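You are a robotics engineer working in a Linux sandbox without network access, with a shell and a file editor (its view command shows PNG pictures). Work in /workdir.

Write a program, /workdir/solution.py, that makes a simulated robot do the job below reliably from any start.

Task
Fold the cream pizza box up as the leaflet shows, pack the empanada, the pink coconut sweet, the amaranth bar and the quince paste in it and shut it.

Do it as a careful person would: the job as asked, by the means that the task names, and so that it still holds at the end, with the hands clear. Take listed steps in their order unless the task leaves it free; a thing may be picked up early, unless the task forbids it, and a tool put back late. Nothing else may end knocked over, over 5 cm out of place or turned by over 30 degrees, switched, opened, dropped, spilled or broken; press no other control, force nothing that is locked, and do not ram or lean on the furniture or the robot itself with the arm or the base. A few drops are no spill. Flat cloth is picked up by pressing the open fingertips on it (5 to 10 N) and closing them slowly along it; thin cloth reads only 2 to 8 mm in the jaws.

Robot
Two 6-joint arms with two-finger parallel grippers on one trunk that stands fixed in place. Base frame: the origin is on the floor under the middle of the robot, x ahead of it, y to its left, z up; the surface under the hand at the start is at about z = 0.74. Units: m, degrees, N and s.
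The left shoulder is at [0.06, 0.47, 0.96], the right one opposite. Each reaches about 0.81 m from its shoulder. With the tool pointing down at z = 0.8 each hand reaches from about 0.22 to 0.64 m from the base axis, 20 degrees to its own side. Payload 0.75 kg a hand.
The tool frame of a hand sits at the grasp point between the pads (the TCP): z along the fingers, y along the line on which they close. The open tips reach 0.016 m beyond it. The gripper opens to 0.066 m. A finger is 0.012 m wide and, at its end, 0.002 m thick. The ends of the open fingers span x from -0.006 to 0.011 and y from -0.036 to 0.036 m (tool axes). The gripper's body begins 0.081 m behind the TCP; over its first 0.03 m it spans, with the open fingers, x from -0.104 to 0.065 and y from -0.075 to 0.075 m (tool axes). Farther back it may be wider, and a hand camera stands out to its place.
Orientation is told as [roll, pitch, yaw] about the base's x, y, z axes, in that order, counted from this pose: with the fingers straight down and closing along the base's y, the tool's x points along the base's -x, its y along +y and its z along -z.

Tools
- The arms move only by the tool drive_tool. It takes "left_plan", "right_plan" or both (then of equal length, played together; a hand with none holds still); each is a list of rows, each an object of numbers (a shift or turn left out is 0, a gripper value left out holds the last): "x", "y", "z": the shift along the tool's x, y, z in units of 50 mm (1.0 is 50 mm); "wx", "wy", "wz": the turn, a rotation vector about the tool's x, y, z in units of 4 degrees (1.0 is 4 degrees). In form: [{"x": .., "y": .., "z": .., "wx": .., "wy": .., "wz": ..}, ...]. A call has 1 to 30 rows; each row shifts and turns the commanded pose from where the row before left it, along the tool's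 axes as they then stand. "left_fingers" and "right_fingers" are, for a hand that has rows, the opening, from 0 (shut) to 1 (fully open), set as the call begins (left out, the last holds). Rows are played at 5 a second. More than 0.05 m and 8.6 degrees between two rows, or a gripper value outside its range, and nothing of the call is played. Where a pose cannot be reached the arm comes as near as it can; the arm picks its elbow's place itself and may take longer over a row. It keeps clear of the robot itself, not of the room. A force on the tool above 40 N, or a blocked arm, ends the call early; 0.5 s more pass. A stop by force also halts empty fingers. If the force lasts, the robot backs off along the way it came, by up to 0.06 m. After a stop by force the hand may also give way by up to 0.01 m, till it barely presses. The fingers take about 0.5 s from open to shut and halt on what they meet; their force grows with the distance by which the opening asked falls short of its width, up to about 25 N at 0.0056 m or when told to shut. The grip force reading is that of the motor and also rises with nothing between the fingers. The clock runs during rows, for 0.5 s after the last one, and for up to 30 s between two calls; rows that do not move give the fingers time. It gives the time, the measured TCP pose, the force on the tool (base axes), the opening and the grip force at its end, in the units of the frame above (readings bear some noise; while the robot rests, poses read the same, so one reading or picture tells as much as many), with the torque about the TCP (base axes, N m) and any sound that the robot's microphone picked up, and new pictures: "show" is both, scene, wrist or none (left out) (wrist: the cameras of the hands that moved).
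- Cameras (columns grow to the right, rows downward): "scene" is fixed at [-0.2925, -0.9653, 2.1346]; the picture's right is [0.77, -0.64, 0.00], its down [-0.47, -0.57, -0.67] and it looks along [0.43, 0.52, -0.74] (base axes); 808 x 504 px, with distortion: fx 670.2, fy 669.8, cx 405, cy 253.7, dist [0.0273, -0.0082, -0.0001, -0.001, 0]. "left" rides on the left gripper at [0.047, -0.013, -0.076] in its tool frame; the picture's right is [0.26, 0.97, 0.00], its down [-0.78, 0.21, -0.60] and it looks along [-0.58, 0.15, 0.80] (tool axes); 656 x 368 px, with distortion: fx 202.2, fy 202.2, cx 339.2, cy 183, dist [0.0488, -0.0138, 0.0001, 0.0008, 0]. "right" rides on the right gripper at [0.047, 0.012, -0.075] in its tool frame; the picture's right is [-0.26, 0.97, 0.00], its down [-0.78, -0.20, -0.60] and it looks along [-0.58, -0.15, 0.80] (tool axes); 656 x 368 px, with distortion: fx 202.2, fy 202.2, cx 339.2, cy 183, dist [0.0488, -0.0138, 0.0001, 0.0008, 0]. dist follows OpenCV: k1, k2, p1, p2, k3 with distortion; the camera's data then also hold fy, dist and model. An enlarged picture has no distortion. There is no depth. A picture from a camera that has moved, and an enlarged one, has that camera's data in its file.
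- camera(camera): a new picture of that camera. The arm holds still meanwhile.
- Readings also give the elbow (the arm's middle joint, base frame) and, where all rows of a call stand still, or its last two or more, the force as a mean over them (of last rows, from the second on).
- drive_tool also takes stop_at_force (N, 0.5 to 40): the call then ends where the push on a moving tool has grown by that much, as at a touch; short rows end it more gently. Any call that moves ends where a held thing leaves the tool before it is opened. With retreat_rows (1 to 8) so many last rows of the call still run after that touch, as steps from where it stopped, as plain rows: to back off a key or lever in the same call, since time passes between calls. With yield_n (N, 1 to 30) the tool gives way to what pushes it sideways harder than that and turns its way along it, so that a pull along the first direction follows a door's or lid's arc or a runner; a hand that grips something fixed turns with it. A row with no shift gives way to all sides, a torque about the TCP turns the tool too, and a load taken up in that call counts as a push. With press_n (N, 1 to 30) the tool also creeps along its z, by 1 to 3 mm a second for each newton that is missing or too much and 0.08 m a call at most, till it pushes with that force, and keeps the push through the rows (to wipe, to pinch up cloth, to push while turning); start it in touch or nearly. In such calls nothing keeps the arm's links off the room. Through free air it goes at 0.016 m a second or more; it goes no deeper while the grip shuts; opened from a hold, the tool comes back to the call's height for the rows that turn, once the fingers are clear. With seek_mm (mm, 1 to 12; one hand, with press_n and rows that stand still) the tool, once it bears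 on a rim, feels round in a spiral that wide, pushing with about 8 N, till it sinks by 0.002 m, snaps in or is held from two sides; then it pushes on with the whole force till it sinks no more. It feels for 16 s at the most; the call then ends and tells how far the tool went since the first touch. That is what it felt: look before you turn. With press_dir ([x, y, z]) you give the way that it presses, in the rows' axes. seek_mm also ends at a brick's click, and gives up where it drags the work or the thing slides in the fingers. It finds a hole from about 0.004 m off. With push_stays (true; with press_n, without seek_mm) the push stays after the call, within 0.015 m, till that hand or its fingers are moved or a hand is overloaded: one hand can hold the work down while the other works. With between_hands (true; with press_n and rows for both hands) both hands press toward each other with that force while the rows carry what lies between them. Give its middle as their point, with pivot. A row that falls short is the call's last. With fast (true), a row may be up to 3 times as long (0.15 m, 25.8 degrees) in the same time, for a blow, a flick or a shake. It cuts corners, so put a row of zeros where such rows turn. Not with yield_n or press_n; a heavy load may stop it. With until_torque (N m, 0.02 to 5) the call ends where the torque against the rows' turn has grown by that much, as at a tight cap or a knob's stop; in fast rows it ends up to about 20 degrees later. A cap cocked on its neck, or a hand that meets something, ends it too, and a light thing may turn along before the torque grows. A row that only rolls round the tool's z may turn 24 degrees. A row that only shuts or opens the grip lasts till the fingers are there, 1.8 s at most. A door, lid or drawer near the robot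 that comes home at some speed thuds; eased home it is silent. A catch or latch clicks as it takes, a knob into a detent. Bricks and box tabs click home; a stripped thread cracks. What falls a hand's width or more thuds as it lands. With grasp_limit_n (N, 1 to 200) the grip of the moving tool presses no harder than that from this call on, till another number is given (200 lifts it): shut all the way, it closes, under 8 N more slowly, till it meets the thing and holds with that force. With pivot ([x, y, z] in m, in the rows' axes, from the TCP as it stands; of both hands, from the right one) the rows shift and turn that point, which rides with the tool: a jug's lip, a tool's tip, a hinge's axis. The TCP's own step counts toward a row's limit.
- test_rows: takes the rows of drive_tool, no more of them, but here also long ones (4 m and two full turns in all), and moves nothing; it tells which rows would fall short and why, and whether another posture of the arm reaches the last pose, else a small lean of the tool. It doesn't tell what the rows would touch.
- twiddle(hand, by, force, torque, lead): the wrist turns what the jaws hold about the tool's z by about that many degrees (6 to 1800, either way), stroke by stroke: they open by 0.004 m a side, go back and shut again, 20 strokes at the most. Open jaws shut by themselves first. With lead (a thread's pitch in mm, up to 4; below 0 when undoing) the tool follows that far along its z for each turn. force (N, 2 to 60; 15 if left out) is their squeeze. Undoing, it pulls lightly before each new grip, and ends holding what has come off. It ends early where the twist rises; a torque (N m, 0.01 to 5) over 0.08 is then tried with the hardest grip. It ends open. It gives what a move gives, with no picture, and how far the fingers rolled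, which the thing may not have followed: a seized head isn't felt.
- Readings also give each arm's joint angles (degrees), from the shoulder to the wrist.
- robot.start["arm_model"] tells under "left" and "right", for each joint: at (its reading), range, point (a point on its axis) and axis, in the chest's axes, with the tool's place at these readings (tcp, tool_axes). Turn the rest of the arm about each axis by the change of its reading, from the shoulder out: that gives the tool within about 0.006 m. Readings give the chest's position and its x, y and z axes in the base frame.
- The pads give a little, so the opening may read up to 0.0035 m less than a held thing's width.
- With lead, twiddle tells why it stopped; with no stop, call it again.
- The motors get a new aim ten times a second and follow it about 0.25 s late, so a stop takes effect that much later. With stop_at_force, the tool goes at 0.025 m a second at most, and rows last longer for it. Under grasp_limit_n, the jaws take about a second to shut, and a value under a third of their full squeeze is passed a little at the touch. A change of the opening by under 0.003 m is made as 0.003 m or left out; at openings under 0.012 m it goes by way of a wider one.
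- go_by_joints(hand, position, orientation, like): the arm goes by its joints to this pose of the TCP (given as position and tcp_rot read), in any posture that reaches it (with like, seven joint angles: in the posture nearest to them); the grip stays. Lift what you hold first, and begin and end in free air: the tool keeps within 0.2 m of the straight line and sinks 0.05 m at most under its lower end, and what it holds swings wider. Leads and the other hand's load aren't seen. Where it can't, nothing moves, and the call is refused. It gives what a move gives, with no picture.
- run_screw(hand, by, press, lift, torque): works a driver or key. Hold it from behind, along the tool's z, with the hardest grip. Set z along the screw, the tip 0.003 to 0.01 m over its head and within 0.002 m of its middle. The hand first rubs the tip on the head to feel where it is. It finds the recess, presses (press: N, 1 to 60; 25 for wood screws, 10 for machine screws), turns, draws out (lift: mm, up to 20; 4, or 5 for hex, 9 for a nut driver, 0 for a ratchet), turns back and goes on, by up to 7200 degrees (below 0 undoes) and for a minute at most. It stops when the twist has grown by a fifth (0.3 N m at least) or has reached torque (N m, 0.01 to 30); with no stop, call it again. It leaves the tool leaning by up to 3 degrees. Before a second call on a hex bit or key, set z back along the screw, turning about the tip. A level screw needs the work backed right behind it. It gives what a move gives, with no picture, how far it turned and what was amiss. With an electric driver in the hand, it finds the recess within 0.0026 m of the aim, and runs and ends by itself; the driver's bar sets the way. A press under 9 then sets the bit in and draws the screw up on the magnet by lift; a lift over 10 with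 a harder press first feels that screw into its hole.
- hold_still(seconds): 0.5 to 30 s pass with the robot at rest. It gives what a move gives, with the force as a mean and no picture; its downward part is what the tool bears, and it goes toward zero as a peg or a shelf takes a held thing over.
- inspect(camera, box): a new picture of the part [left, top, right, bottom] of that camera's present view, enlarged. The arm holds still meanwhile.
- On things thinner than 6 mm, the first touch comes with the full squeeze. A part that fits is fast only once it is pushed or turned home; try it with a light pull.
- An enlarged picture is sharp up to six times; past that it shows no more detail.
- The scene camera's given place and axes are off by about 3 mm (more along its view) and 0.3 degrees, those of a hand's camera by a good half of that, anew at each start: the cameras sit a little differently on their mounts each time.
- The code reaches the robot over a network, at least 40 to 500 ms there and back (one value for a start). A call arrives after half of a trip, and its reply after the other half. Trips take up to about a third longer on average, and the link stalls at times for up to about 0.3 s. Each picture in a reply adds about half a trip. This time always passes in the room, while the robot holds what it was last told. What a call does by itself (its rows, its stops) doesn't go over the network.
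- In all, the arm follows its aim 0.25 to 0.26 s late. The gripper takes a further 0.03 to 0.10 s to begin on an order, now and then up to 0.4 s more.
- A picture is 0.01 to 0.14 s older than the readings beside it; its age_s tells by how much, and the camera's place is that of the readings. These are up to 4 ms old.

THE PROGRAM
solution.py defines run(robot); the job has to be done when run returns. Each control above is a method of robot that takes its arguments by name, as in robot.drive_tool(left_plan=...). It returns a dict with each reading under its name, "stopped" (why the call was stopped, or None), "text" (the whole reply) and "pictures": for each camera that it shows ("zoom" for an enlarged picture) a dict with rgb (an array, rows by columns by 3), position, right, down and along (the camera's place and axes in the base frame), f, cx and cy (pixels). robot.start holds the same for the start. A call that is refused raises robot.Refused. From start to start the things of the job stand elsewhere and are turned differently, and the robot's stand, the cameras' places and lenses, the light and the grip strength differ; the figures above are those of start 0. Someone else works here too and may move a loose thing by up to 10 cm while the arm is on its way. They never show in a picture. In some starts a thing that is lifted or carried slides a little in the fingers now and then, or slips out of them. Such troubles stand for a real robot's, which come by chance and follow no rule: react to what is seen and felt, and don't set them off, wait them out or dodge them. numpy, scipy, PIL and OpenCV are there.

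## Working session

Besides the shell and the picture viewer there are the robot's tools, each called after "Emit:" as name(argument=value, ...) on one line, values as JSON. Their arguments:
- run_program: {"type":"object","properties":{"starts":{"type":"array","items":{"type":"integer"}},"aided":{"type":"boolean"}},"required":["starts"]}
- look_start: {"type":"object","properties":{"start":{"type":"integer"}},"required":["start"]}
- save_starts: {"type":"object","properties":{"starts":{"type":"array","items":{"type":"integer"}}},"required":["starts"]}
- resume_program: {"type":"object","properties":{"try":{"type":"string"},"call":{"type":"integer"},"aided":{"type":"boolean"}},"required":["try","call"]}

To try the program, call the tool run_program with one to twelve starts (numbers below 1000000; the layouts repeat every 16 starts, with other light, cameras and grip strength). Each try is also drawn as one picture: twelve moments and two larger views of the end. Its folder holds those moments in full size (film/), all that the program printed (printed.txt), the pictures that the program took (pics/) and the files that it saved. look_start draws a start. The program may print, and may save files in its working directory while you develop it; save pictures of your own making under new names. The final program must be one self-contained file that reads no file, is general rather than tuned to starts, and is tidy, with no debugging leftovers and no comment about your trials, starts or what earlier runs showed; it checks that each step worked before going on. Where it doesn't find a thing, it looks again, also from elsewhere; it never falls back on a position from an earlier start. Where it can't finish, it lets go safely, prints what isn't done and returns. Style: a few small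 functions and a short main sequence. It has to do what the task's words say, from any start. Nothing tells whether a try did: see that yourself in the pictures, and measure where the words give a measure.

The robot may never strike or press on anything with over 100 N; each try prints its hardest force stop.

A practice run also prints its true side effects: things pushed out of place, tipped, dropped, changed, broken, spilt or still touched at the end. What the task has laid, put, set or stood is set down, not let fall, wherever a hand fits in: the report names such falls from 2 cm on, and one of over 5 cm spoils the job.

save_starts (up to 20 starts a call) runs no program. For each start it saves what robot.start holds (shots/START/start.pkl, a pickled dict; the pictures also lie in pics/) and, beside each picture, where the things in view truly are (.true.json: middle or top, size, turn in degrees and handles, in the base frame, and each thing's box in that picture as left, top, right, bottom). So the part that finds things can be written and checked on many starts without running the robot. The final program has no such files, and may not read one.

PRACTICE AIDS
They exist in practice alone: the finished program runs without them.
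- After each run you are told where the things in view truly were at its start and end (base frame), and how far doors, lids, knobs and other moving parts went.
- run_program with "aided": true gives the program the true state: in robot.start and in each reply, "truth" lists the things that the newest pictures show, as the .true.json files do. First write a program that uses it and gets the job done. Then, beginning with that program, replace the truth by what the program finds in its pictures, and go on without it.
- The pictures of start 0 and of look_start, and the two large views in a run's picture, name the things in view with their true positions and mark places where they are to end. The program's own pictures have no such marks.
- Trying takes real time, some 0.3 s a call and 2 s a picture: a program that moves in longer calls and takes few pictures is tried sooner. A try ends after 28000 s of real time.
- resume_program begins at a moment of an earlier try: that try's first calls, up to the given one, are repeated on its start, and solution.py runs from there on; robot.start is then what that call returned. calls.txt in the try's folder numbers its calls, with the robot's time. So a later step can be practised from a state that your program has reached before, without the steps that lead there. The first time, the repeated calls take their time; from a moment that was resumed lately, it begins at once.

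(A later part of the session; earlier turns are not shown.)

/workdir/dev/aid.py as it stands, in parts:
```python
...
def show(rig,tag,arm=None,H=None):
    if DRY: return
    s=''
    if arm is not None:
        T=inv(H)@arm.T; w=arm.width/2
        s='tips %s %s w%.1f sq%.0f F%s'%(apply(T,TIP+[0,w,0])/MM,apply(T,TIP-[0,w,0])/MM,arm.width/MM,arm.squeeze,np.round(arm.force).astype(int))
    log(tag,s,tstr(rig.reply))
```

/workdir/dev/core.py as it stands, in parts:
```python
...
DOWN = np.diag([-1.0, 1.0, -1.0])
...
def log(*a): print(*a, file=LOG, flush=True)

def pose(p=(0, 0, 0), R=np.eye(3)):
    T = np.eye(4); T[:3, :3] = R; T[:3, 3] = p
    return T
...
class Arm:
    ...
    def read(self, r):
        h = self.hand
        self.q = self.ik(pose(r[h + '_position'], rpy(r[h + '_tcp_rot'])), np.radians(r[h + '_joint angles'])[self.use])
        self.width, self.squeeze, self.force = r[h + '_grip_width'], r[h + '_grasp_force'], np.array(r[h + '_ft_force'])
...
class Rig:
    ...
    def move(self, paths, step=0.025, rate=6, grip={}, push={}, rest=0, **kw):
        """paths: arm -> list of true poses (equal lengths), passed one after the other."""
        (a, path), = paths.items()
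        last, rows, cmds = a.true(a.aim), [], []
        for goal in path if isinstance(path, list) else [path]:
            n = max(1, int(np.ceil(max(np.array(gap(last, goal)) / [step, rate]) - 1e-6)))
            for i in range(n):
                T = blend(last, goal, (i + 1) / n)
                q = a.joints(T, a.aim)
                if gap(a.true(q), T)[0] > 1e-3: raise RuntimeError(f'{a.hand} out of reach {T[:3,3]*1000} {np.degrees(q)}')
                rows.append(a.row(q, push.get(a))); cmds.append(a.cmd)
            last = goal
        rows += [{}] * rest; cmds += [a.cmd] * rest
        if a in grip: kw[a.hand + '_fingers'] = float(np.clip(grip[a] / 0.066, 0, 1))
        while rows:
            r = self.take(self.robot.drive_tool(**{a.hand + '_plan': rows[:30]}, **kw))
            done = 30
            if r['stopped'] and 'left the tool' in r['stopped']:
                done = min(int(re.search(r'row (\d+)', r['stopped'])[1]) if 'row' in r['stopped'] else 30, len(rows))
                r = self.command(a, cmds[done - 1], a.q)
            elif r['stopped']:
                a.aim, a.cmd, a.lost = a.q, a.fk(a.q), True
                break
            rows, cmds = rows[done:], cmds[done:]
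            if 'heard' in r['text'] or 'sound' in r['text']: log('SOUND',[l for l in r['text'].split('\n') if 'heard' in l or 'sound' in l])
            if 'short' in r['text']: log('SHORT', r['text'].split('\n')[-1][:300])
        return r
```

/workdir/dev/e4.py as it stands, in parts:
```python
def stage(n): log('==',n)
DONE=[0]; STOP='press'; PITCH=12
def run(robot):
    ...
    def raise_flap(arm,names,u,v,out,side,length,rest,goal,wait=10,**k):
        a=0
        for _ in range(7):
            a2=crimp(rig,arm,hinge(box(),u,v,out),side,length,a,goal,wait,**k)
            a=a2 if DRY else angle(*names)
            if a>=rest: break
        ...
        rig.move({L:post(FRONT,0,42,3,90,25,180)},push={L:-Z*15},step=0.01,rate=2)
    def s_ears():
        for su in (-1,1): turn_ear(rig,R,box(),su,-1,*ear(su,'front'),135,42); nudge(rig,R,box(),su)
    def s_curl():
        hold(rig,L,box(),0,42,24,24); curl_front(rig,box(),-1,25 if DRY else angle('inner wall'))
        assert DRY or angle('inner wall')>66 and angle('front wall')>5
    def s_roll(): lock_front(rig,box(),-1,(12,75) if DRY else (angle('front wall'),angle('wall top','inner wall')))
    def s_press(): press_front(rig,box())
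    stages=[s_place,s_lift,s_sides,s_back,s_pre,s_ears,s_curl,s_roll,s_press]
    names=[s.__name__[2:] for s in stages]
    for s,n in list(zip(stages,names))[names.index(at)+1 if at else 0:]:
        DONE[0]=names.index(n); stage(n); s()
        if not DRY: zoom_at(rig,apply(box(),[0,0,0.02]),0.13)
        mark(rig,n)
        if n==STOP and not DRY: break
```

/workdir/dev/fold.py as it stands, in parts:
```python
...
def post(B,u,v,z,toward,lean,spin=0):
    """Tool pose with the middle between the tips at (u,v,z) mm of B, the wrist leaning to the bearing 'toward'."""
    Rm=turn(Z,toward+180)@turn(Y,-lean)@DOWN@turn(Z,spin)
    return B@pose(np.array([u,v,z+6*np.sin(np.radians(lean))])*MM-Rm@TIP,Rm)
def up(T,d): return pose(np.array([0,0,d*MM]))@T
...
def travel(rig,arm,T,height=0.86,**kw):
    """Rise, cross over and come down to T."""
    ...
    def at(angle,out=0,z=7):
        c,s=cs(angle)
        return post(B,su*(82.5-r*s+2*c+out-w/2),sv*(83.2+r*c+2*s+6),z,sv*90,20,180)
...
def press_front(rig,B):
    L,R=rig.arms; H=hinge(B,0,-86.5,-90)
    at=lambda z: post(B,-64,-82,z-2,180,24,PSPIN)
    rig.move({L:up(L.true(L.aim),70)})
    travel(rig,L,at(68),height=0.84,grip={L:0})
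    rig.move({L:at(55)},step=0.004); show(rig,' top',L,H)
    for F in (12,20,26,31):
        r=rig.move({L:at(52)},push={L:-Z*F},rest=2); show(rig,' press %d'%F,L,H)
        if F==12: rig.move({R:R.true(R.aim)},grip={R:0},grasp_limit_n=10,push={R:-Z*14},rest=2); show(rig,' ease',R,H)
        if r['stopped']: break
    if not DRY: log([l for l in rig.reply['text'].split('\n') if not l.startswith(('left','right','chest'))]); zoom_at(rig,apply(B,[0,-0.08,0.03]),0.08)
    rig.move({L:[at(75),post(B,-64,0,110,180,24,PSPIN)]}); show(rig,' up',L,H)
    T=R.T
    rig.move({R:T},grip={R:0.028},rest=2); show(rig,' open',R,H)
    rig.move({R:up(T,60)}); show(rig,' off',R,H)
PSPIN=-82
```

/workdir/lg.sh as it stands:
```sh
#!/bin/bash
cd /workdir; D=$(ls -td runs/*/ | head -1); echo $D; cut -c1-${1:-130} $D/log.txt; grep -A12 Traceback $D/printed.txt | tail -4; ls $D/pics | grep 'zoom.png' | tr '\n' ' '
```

```bash
cd /workdir && ./lg.sh 300
```

```text
runs/045_start1/
-64 180 24 -82 every row is in reach
-70 180 35 -82 every row is in reach
-70 180 42 -82 every row is in reach
-70 180 25 180 left hand would fall short: row 1 (row 1: joint 6 at its end (1 is at the shoulder); short by 0.105 m and 57.0 degrees; another posture of the arm reaches the last pose)
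-70 180 35 180 left hand would fall short: row 1 (row 1: joint 6 at its end (1 is at the shoulder); short by 0.107 m and 59.0 degrees; no clear posture reaches the last pose from here; it does with the tool turned by [-9.0, 10.0, -6.0] degrees about the base axes)
-70 180 35 0 left hand would fall short: row 1 (row 1: the arm would meet the other arm; short by 0.111 m and 72.0 degrees; no clear posture reaches the last pose from here; it does with the tool turned by [-13.0, -1.0, -8.0] degrees about the base axes)
-70 180 25 0 left hand would fall short: row 1 (row 1: the arm would meet the other arm; short by 0.109 m and 69.0 degrees; no clear posture reaches the last pose from here; it does with the tool turned by [-14.0, -1.0, -6.0] degrees about the base axes)
-70 150 35 180 left hand would fall short: row 1 (row 1: joint 6 at its end (1 is at the shoulder); short by 0.079 m and 30.0 degrees; no clear posture reaches the last pose from here; it does with the tool turned by [-11.0, 5.0, -8.0] degrees about the base axes)
-70 150 35 0 left hand would fall short: row 1 (row 1: the arm would meet the other arm; short by 0.021 m and 18.0 degrees; no clear posture reaches the last pose from here; it does with the tool turned by [3.0, -13.0, 6.0] degrees about the base axes)
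-70 135 40 -90 every row is in reach
-70 120 40 180 left hand would fall short: row 1 (row 1: joint 6 at its end (1 is at the shoulder); short by 0.011 m and 2.0 degrees; another posture of the arm reaches the last pose)
-70 120 40 0 left hand would fall short: row 1 (row 1: the arm would meet the other arm; short by 0.017 m and 19.0 degrees; another posture of the arm reaches the last pose)ls: cannot access 'runs/045_start1//pics': No such file or directory
```

```bash
cd /workdir
python3 - <<'E'
s=open('/workdir/dev/core.py').read()
s=s.replace("""            if 'short' in r['text']: log('SHORT', r['text'].split('\\n')[-1][:300])
""","""            if 'short' in r['text']: raise RuntimeError([l[:400] for l in r['text'].split('\\n') if 'short' in l])
""")
open('/workdir/dev/core.py','w').write(s)
s=open('/workdir/dev/fold.py').read()
s=s.replace("""    travel(rig,L,at(68),height=0.84,grip={L:0})
""","""    travel(rig,L,post(B,-70,20,75,180,24,PSPIN),height=0.83,grip={L:0})
    rig.move({L:at(64)},step=0.015)
""").replace("rig.move({R:T},grip={R:0.028},rest=2)","rig.move({R:T},grip={R:0.066},rest=2)").replace("post(B,-64,0,110,180,24,PSPIN)","post(B,-70,20,80,180,24,PSPIN)")
open('/workdir/dev/fold.py','w').write(s)
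E
./mk.sh core.py aid.py cal.py fold.py e4.py && python3 dry.py 2>&1| tail -1|cut -c1-300
```

```text
14:47:55
press      hh apart=29 press_front:356<s_press:409 L[  0 -76 -72] R[  66  -10 -112]; hl apart=28 press_front:360<s_press:409 L[ 18 -76 -97] R[  54  -51 -218]
```

Emit:
resume_program(try="044_start1", call=198, aided=true)

```text
start 1: the program crashed; ended at 454 s after 12 calls; force stops 0; side effects: sweet box front is still touched; sweet box inner is still touched; picture: runs/046_start1/film.png
truly, at the start (base frame, m): cream pizza box middle [0.428, 0.063, 0.741], turned 1.0 degrees; empanada middle [0.444, -0.359, 0.759], turned -163.0 degrees; cream pizza box inside top [0.428, 0.065, 0.743], turned 1.0 degrees; pink coconut sweet middle [0.413, -0.279, 0.759], turned 107.0 degrees; amaranth bar middle [0.512, -0.249, 0.758], turned -167.0 degrees; quince paste middle [0.542, -0.328, 0.758], turned -159.0 degrees; cream pizza box left side middle [0.322, 0.062, 0.741], turned to 0.0 degrees (shut 90.0, open 0.0); sweets board middle [0.478, -0.303, 0.744], turned 107.0 degrees; cream pizza box left front ear middle [0.323, -0.05, 0.741], turned to -0.0 degrees (shut 90.0, open 0.0); cream pizza box front wall middle [0.429, -0.048, 0.741], turned to -0.0 degrees (shut 90.0, open 0.0); cream pizza box wall top middle [0.429, -0.076, 0.741], turned to -0.0 degrees (shut 90.0, open 0.0); cream pizza box left back ear middle [0.321, 0.173, 0.741], turned to 0.0 degrees (shut 90.0, open 0.0); cream pizza box back wall middle [0.427, 0.175, 0.741], turned to -0.0 degrees (shut 90.0, open 0.0); cream pizza box inner wall middle [0.43, -0.103, 0.741], turned to 0.0 degrees (shut 90.0, open 0.0); cream pizza box right side middle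 [0.534, 0.065, 0.741], turned to 0.0 degrees (shut 90.0, open 0.0); cream pizza box right front ear middle [0.535, -0.048, 0.741], turned to -0.0 degrees (shut 90.0, open 0.0)
truly, at the end (base frame, m): cream pizza box middle [0.391, 0.052, 0.741], turned 0.0 degrees; empanada middle [0.444, -0.359, 0.759], turned -163.0 degrees; cream pizza box inside top [0.391, 0.053, 0.743], turned 0.0 degrees; pink coconut sweet middle [0.413, -0.279, 0.759], turned 107.0 degrees; amaranth bar middle [0.512, -0.249, 0.758], turned -167.0 degrees; quince paste middle [0.542, -0.328, 0.758], turned -159.0 degrees; cream pizza box right front ear middle [0.443, -0.032, 0.767], turned to 90.0 degrees (shut 90.0, open 0.0); cream pizza box left front ear middle [0.338, -0.031, 0.767], turned to 90.0 degrees (shut 90.0, open 0.0); cream pizza box inner wall middle [0.391, -0.028, 0.767], turned to 97.5 degrees (shut 90.0, open 0.0); cream pizza box front wall middle [0.391, -0.035, 0.766], turned to 90.5 degrees (shut 90.0, open 0.0); cream pizza box wall top middle [0.391, -0.031, 0.791], turned to 83.0 degrees (shut 90.0, open 0.0); cream pizza box left side middle [0.309, 0.052, 0.766], turned to 89.0 degrees (shut 90.0, open 0.0); cream pizza box right side middle [0.473, 0.051, 0.766], turned to 89.0 degrees (shut 90.0, open 0.0); cream pizza box left back ear middle [0.335, 0.148, 0.766], turned to 63.4 degrees (shut 90.0, open 0.0); cream pizza box right back ear middle [0.448, 0.145, 0.766], turned to 66.7 degrees (shut 90.0, open 0.0); cream pizza box back wall middle [0.392, 0.163, 0.741], turned to -0.0 degrees (shut 90.0, open 0.0)
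truly, parts that move: cream pizza box left side turns from 90 (shut) to 0 (open) degrees: 0 at the start, 0 to 89 on the way, 89 at the end; cream pizza box left front ear turns from 90 (shut) to 0 (open) degrees: -0 at the start, -0 to 90 on the way, 90 at the end; cream pizza box front wall turns from 90 (shut) to 0 (open) degrees: -0 at the start, -0 to 90.6 on the way, 90.5 at the end; cream pizza box wall top turns from 90 (shut) to 0 (open) degrees: -0 at the start, -0 to 83 on the way, 83 at the end; cream pizza box left back ear turns from 90 (shut) to 0 (open) degrees: 0 at the start, 0 to 63.4 on the way, 63.4 at the end; cream pizza box back wall turns from 90 (shut) to 0 (open) degrees: -0 at the start, -0 to -0 on the way, -0 at the end; cream pizza box inner wall turns from 90 (shut) to 0 (open) degrees: 0 at the start, 0 to 121.7 on the way, 97.5 at the end; cream pizza box right side turns from 90 (shut) to 0 (open) degrees: 0 at the start, 0 to 89 on the way, 89 at the end
Traceback (most recent call last):
  File "solution.py", line 413, in run
    DONE[0]=names.index(n); stage(n); s()
                                      ~^^
  File "solution.py", line 409, in s_press
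    def s_press(): press_front(rig,box())
                   ~~~~~~~~~~~^^^^^^^^^^^
  File "solution.py", line 360, in press_front
    rig.move({L:[at(75),post(B,-70,20,80,180,24,PSPIN)]}); show(rig,' up',L,H)
    ~~~~~~~~^^^^^^^^^^^^^^^^^^^^^^^^^^^^^^^^^^^^^^^^^^^^^
  File "solution.py", line 148, in move
    if 'short' in r['text']: raise RuntimeError([l[:400] for l in r['text'].split('\n') if 'short' in l])
                             ^^^^^^^^^^^^^^^^^^^^^^^^^^^^^^^^^^^^^^^^^^^^^^^^^^^^^^^^^^^^^^^^^^^^^^^^^^^^
RuntimeError: ['left hand out of reach, approached as far as the arm can: row 2 (row 2: the arm would meet the other arm; short by 0.028 m and 2.0 degrees)']
```

```bash
cd /workdir && ./lg.sh 300
```

```text
runs/046_start1/
== press
 top tips [ -4.6 -65.8  55.8] [ -4.6 -65.8  55.8] w0.0 sq0 F[ 2 -4  5] box(391,49,741|1 t0) WT60 IW120 
 press 12 tips [ -4.5 -66.1  55.3] [ -4.5 -66.1  55.3] w0.0 sq0 F[ 0 -2 14] box(391,49,741|1 t0) 
 ease tips [-6.1 55.2 20.9] [ 3.1 55.1 21.6] w9.2 sq10 F[ -6 -11  16] box(391,49,741|1 t0) 
 press 20 tips [ -4.6 -66.5  54.8] [ -4.6 -66.5  54.8] w0.0 sq0 F[ 3 -7 21] box(391,49,741|1 t0) WT64 IW116 
 press 26 tips [ -5.6 -66.5  53.4] [ -5.6 -66.5  53.4] w0.0 sq0 F[ 3 -3 22] box(391,49,741|1 t0) WT76 IW104 
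SOUND ['heard: click, click']
 press 31 tips [ -5.9 -66.6  52.9] [ -5.9 -66.6  52.9] w0.0 sq0 F[  6 -13  28] box(391,49,741|1 t0) WT82 IW98 
['time: 452.8', 'heard: click, click']
    def s_press(): press_front(rig,box())
                   ~~~~~~~~~~~^^^^^^^^^^^
  File "solution.py", line 360, in press_front
    rig.move({L:[at(75),post(B,-70,20,80,180,24,PSPIN)]}); show(rig,' up',L,H)
256_zoom.png 
```

```bash
cd /workdir
python3 - <<'E'
s=open('/workdir/dev/fold.py').read()
s=s.replace("rig.move({L:[at(75),post(B,-70,20,80,180,24,PSPIN)]})","rig.move({L:[at(60),post(B,-70,-40,64,180,24,PSPIN),post(B,-70,20,80,180,24,PSPIN)]},step=0.012)")
s=s.replace("rig.move({R:T},grip={R:0.066},rest=2)","rig.move({R:T},grip={R:0.04},rest=2)").replace("rig.move({R:up(T,60)}); show(rig,' off',R,H)","rig.move({R:up(T,80)}); show(rig,' off',R,H)")
open('/workdir/dev/fold.py','w').write(s)
s=open('/workdir/dev/e4.py').read()
s=s.replace("    stages=[","""    def s_wings():
        travel(rig,R,pose([0.33,-0.25,0.9],DOWN))
        raise_flap(L,['right lid wing'],77.3,230,0,1,40.7,90,162,5)
        raise_flap(L,['left lid wing'],-77.3,230,180,-1,40.7,90,162,5)
    def s_flap(): raise_flap(L,['lid flap'],0,299,90,FSIDE,40.2,92,164,5)
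    stages=[""").replace("s_press]","s_press,s_wings,s_flap]").replace("STOP='press'","STOP='flap'; FSIDE=1")
open('/workdir/dev/e4.py','w').write(s)
E
./mk.sh core.py aid.py cal.py fold.py e4.py && python3 dry.py 2>&1| tail -3|cut -c1-300
```

```text
14:49:46
press      hh apart=29 press_front:356<s_press:409 L[  0 -76 -72] R[  66  -10 -112]
wings      l low=28 crimp:258<raise_flap:384; l j5=17 crimp:258<raise_flap:384
flap       l low=28 crimp:258<raise_flap:384
```

```bash
cd /workdir && ls
```

```text
__pycache__
at.sh
dev
dry.py
geo.py
lg.sh
mk.sh
mont.py
pics
rect.py
runs
shots
solution.py
start0
tmp
```

```bash
cd /workdir && cat dev/core.py dev/aid.py dev/cal.py
```

```text
import json, pickle, re, time
import cv2
import numpy as np
from scipy.spatial.transform import Rotation as Rot
np.set_printoptions(precision=1, suppress=True, linewidth=200)
MM = 0.001
DOWN = np.diag([-1.0, 1.0, -1.0])
X, Y, Z = np.eye(3)
TIP = np.array([0.003, 0, 0.016])
LOG = open('log.txt', 'a')
def log(*a): print(*a, file=LOG, flush=True)

def pose(p=(0, 0, 0), R=np.eye(3)):
    T = np.eye(4); T[:3, :3] = R; T[:3, 3] = p
    return T
def rotvec(v): return cv2.Rodrigues(np.asarray(v, float))[0]
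def turn(axis, degrees): return rotvec(np.asarray(axis, float) * np.radians(degrees))
def logrot(R): return Rot.from_matrix(R).as_rotvec()
def twist(x): return pose(x[:3], rotvec(x[3:]))
def rpy(r): return Rot.from_euler('xyz', r, degrees=True).as_matrix() @ DOWN
def to_rpy(R): return Rot.from_matrix(R @ DOWN).as_euler('xyz', degrees=True)
def inv(T): return pose(-T[:3, :3].T @ T[:3, 3], T[:3, :3].T)
def apply(T, P): return np.asarray(P) @ T[:3, :3].T + T[:3, 3]
def blend(A, B, s):
    return pose(A[:3, 3] + s * (B[:3, 3] - A[:3, 3]), rotvec(s * logrot(B[:3, :3] @ A[:3, :3].T)) @ A[:3, :3])
def gap(A, B): return np.linalg.norm(A[:3, 3] - B[:3, 3]), np.degrees(np.linalg.norm(logrot(A[:3, :3].T @ B[:3, :3])))

BAND = np.radians([0.14, 0.47, 0.47, 0.14, 0.24, 0.15])
BAND_PER_LOAD = np.radians([0, 0.085, 0, 0, 0, 0])
SAG_PER_LOAD = np.radians([0, -0.17, -0.05, -0.3, -0.1, 0])
SAG = np.radians([0, -0.1, -0.1, 0, 0, 0])
GIVE = np.radians([0.6, 0.23, 0.25, 1.5, 1.0, 1.5])

class Arm:
    def __init__(self, robot, hand, start):
        self.hand = hand
        model = start['arm_model'][hand]
        chest = np.array(start['chest position'])
        self.use = use = [i for i, (lo, hi) in enumerate(model['range']) if hi > lo]
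        self.q0 = np.radians([model['at'][i] for i in use])
        self.lo, self.hi = np.radians([model['range'][i] for i in use]).T
        self.pts = np.array([model['point'][i] for i in use]) + chest
        self.axes = np.array([model['axis'][i] for i in use])
        self.axes /= np.linalg.norm(self.axes, axis=1)[:, None]
        self.T0 = pose(np.array(model['tcp']) + chest, Rot.from_matrix(np.array(model['tool_axes']).T).as_matrix())
        self.offsets, self.base, self.mount = np.zeros(6), np.eye(4), np.eye(4)
        self.way, self.trim, self.lost = np.zeros(6), np.zeros(6), False
        self.read(start)
        self.aim, self.cmd = self.q, self.fk(self.q)
    def fk(self, q, full=False):
        T = np.eye(4); pts = []; axes = []
        for p, a, d in zip(self.pts, self.axes, q - self.q0):
            pts.append(apply(T, p)); axes.append(T[:3, :3] @ a)
            R = rotvec(a * d)
            T = T @ pose(p - R @ p, R)
        T = T @ self.T0
        return (T, np.array(pts), np.array(axes)) if full else T
    def jac(self, q):
        T, pts, axes = self.fk(q, True)
        return T, np.vstack([np.cross(axes, T[:3, 3] - pts).T, axes.T])
    def ik(self, T, q):
        for _ in range(40):
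            Tq, J = self.jac(q)
            e = np.r_[T[:3, 3] - Tq[:3, 3], logrot(T[:3, :3] @ Tq[:3, :3].T)]
            if np.abs(e).max() < 1e-6: break
            d = np.linalg.solve(J.T @ J + 1e-6 * np.eye(6), J.T @ e)
            q = np.clip(q + d * min(1, 0.3 / np.abs(d).max()), self.lo, self.hi)
        return q
    def home(self, T):
        """Joint angles near the usual elbow-up posture for a pose that points down."""
        d, s = T[:2, 3] - self.pts[1][:2], 1 if self.hand == 'right' else -1
        bearing, yaw = np.arctan2(d[1], d[0]), np.arctan2(-T[1, 0], -T[0, 0])
        return np.array([s * bearing, 0.5, 1.2, 0, 1.4, (s * (bearing - yaw) + np.pi) % (2 * np.pi) - np.pi])
    def true(self, q): return self.base @ self.fk(q + self.offsets)
    def joints(self, T, q): return self.ik(inv(self.base) @ T, q + self.offsets) - self.offsets
    @property
    def T(self): return self.true(self.q)
    def read(self, r):
        h = self.hand
        self.q = self.ik(pose(r[h + '_position'], rpy(r[h + '_tcp_rot'])), np.radians(r[h + '_joint angles'])[self.use])
        self.width, self.squeeze, self.force = r[h + '_grip_width'], r[h + '_grasp_force'], np.array(r[h + '_ft_force'])
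    def load(self, q):
        T, p, axes = self.fk(q, True)
        at = np.array([(p[1] + p[2]) / 2, (p[2] + p[3]) / 2, (p[3] + p[4]) / 2, (p[4] + p[5]) / 2, apply(T, [-0.015, 0, -0.11])])
        weight = np.outer([0.8, 0.4, 0.4, 0.2, 0.7], [0, 0, -9.81])
        return np.array([np.cross(at - p[j], weight)[max(j - 1, 0):].sum(0) @ axes[j] for j in range(6)])
    def row(self, q, push=None):
        self.way = np.clip(self.way + (q - self.aim) / np.radians(0.06), -1, 1)
        self.aim = q
        g = self.load(q)
        lead = self.way * (BAND + BAND_PER_LOAD * np.abs(g))
        if push is not None:
            J = self.jac(q)[1]
            felt = np.linalg.lstsq(J.T, lead / GIVE, rcond=None)[0][2]
            lead = lead + GIVE * (J[:3].T @ (push - 0.6 * felt * Z))
        T = self.fk(q + lead + SAG + SAG_PER_LOAD * g + self.trim)
        T = blend(self.cmd, T, min(1, *np.array([0.048, 8.3]) / np.maximum(gap(self.cmd, T), 1e-9)))
        D = inv(self.cmd) @ T
        self.cmd = T
        return dict(zip(('x', 'y', 'z', 'wx', 'wy', 'wz'), np.r_[D[:3, 3] / 0.05, np.degrees(logrot(D[:3, :3])) / 4].tolist()))

class Rig:
    def __init__(self, robot, start=None):
        self.robot = robot
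        self.L, self.R = self.arms = [Arm(robot, h, start or robot.start) for h in ('left', 'right')]
        self.reply, self.start = robot.start, start or robot.start
    def take(self, r):
        self.reply = r
        for a in self.arms: a.read(r)
        if r['stopped']:
            log('STOPPED', r['stopped'][:90])
        return r
    def command(self, arm, T, q):
        """Set the commanded pose outright."""
        like = np.zeros(7); like[arm.use] = np.degrees(q)
        for _ in range(4):
            r = self.take(self.robot.go_by_joints(hand=arm.hand, position=T[:3, 3].tolist(), orientation=to_rpy(T[:3, :3]).tolist(), like=like.tolist()))
            if 'left the tool' not in (r['stopped'] or ''): break
        return r
    def jump(self, arm, T):
        q = arm.joints(T, arm.q); arm.cmd = arm.fk(q); arm.aim = q; arm.way = np.zeros(6); arm.lost = False
        self.command(arm, arm.cmd, q)
    def move(self, paths, step=0.025, rate=6, grip={}, push={}, rest=0, **kw):
        """paths: arm -> list of true poses (equal lengths), passed one after the other."""
        (a, path), = paths.items()
        last, rows, cmds = a.true(a.aim), [], []
        for goal in path if isinstance(path, list) else [path]:
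            n = max(1, int(np.ceil(max(np.array(gap(last, goal)) / [step, rate]) - 1e-6)))
            for i in range(n):
                T = blend(last, goal, (i + 1) / n)
                q = a.joints(T, a.aim)
                if gap(a.true(q), T)[0] > 1e-3: raise RuntimeError(f'{a.hand} out of reach {T[:3,3]*1000} {np.degrees(q)}')
                rows.append(a.row(q, push.get(a))); cmds.append(a.cmd)
            last = goal
        rows += [{}] * rest; cmds += [a.cmd] * rest
        if a in grip: kw[a.hand + '_fingers'] = float(np.clip(grip[a] / 0.066, 0, 1))
        while rows:
            r = self.take(self.robot.drive_tool(**{a.hand + '_plan': rows[:30]}, **kw))
            done = 30
            if r['stopped'] and 'left the tool' in r['stopped']:
                done = min(int(re.search(r'row (\d+)', r['stopped'])[1]) if 'row' in r['stopped'] else 30, len(rows))
                r = self.command(a, cmds[done - 1], a.q)
            elif r['stopped']:
                a.aim, a.cmd, a.lost = a.q, a.fk(a.q), True
                break
            rows, cmds = rows[done:], cmds[done:]
            if 'heard' in r['text'] or 'sound' in r['text']: log('SOUND',[l for l in r['text'].split('\n') if 'heard' in l or 'sound' in l])
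            if 'short' in r['text']: raise RuntimeError([l[:400] for l in r['text'].split('\n') if 'short' in l])
        return r
import os
SHORT={'left side':'SL','right side':'SR','left front ear':'FL','right front ear':'FR','left back ear':'BL','right back ear':'BR','front wall':'FW','wall top':'WT','inner wall':'IW','back wall':'BW','lid':'LID','left lid wing':'WL','right lid wing':'WR','lid flap':'LF'}
def truth(r): return {t['name']:t for t in r.get('truth',[])}
SEEN={}
def tstr(r,every=False):
    T=truth(r); s=''
    b=T.get('cream pizza box')
    if b: s+='box(%d,%d,%d|%d t%d) '%(*np.round(np.array(b['centre'])*1000),b['yaw'],b['tilt'])
    for n,k in SHORT.items():
        t=T.get('cream pizza box '+n)
        if t and (abs(t['now']-SEEN.get(k,0))>1.5 or every): s+='%s%d '%(k,round(t['now'])); SEEN[k]=t['now']
    return s
def true_box(r):
    T=truth(r); b=T['cream pizza box']; c=np.array(b['centre'][:2]); yaw=np.radians(b['yaw'])
    piv={'left side':(-81.5,0),'right side':(81.5,0),'front wall':(0,-86.5),'back wall':(0,86.7)}
    A=[(0,0),(0,1.8)];Bp=[c,T['cream pizza box inside']['top'][:2]] if 'cream pizza box inside' in T else [c,c]
    for n,p in piv.items():
        if 'cream pizza box '+n in T: A.append(p);Bp.append(T['cream pizza box '+n]['pivot'][:2])
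    A=np.array(A)/1000;Bp=np.array(Bp); a=A-A.mean(0);bb=Bp-Bp.mean(0)
    y2=np.arctan2((a[:,0]*bb[:,1]-a[:,1]*bb[:,0]).sum(),(a*bb).sum()) if len(A)>3 else yaw
    yaw=np.clip(y2,yaw-0.0087,yaw+0.0087); R=rotvec([0,0,yaw])
    return pose(np.r_[Bp.mean(0)-R[:2,:2]@A.mean(0),0.74],R)
def zoom_at(rig,p,half=0.15):
    if DRY: return
    c=rig.start['pictures']['scene']; v=np.array(p)-c['position']; z=v@c['along']
    u=c['cx']+c['f']*(v@c['right'])/z; w=c['cy']+c['f']*(v@c['down'])/z; h=c['f']*half/z
    return rig.robot.inspect(camera='scene',box=[int(max(0,u-h*1.6)),int(max(0,w-h)),int(min(808,u+h*1.6)),int(min(504,w+h))])
DRY=False
def mark(rig,name,**more):
    if DRY: return
    t=rig.take(rig.robot.hold_still(seconds=0.5))['time']
    log('MARK',name,t,tstr(rig.reply,True))
    pickle.dump(dict(name=name,arms=[a.__dict__ for a in rig.arms],start=rig.start,more=more),open('/workdir/tmp/marks/%.1f_%.4f.pkl'%(t,rig.reply['left_position'][0]),'wb'))
def resumed(robot):
    s=robot.start
    if s['time']==0: return Rig(robot),None,{}
    off=lambda f: abs(float(f.split('_')[0])-s['time'])+1000*abs(float(f.split('_')[1][:-4])-s['left_position'][0])
    f=min(os.listdir('/workdir/tmp/marks'),key=off); assert off(f)<1.5,f
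    m=pickle.load(open('/workdir/tmp/marks/'+f,'rb'))
    rig=Rig(robot,m['start'])
    for a,d in zip(rig.arms,m['arms']): a.__dict__.update(d)
    tstr(s,True)
    return rig,m['name'],m['more']
def show(rig,tag,arm=None,H=None):
    if DRY: return
    s=''
    if arm is not None:
        T=inv(H)@arm.T; w=arm.width/2
        s='tips %s %s w%.1f sq%.0f F%s'%(apply(T,TIP+[0,w,0])/MM,apply(T,TIP-[0,w,0])/MM,arm.width/MM,arm.squeeze,np.round(arm.force).astype(int))
    log(tag,s,tstr(rig.reply))
CAL={(1, 'left'): ([0.009083871593972366, 0.003628461105524203, 0.004912411365220552, -0.03471140981618252, 0.0030570085588597037, -0.01541906881832119], [[0.9999767580003673, 7.636320575642343e-05, -0.006817450237124572, 0.0071103036423883215], [-9.729033323819988e-05, 0.9999952847629984, -0.0030693625333066475, -0.0011747843579498762], [0.006817183704868285, 0.00306995446718918, 0.9999720503023589, -0.0011878384802597175], [0.0, 0.0, 0.0, 1.0]]), (1, 'right'): ([-0.019457788267359617, 0.0045143756335115845, -0.0033179780740790962, 0.06254334723225664, 0.04248094354518099, -0.008008173704398385], [[0.9999999663433004, 0.00018278519840920904, 0.00018412759030187088, 0.00890220816727303], [-0.0001815289549530967, 0.9999768649838514, -0.006799745900160341, 0.00078939201102185], [-0.00018536622341058827, 0.00679971224681429, 0.9999768645087364, 0.004368319523781139], [0.0, 0.0, 0.0, 1.0]]), (4, 'left'): ([0.0005168458444195339, 0.0013651959458459016, -0.002670582782506575, -0.004811440787563558, 0.011378229076430877, 0.05161228490052584], [[0.9999990698028758, 5.089564828173395e-06, 0.0013639528875713566, 0.0004214874281738487], [-5.333655260722725e-06, 0.9999999839734134, 0.00017895453354570574, -0.0023440120093953243], [-0.0013639519549111475, -0.00017896164193720724, 0.9999990538034501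, 0.0008417014864585681], [0.0, 0.0, 0.0, 1.0]]), (4, 'right'): ([0.011382443039385267, 0.006546212631769848, -0.006250698346313675, -0.040589493060101595, 0.03218384947967512, -0.03252214168773621], [[0.9999996529715686, -0.00011202272853722552, 0.0008255347665375716, 0.005253455616429446], [0.00011021742475780752, 0.999997603421378, 0.002186550621379366, -0.001121866360158763], [-0.0008257777314452871, -0.0021864588742681193, 0.9999972687406349, 0.0005919482307231716], [0.0, 0.0, 0.0, 1.0]])}
```

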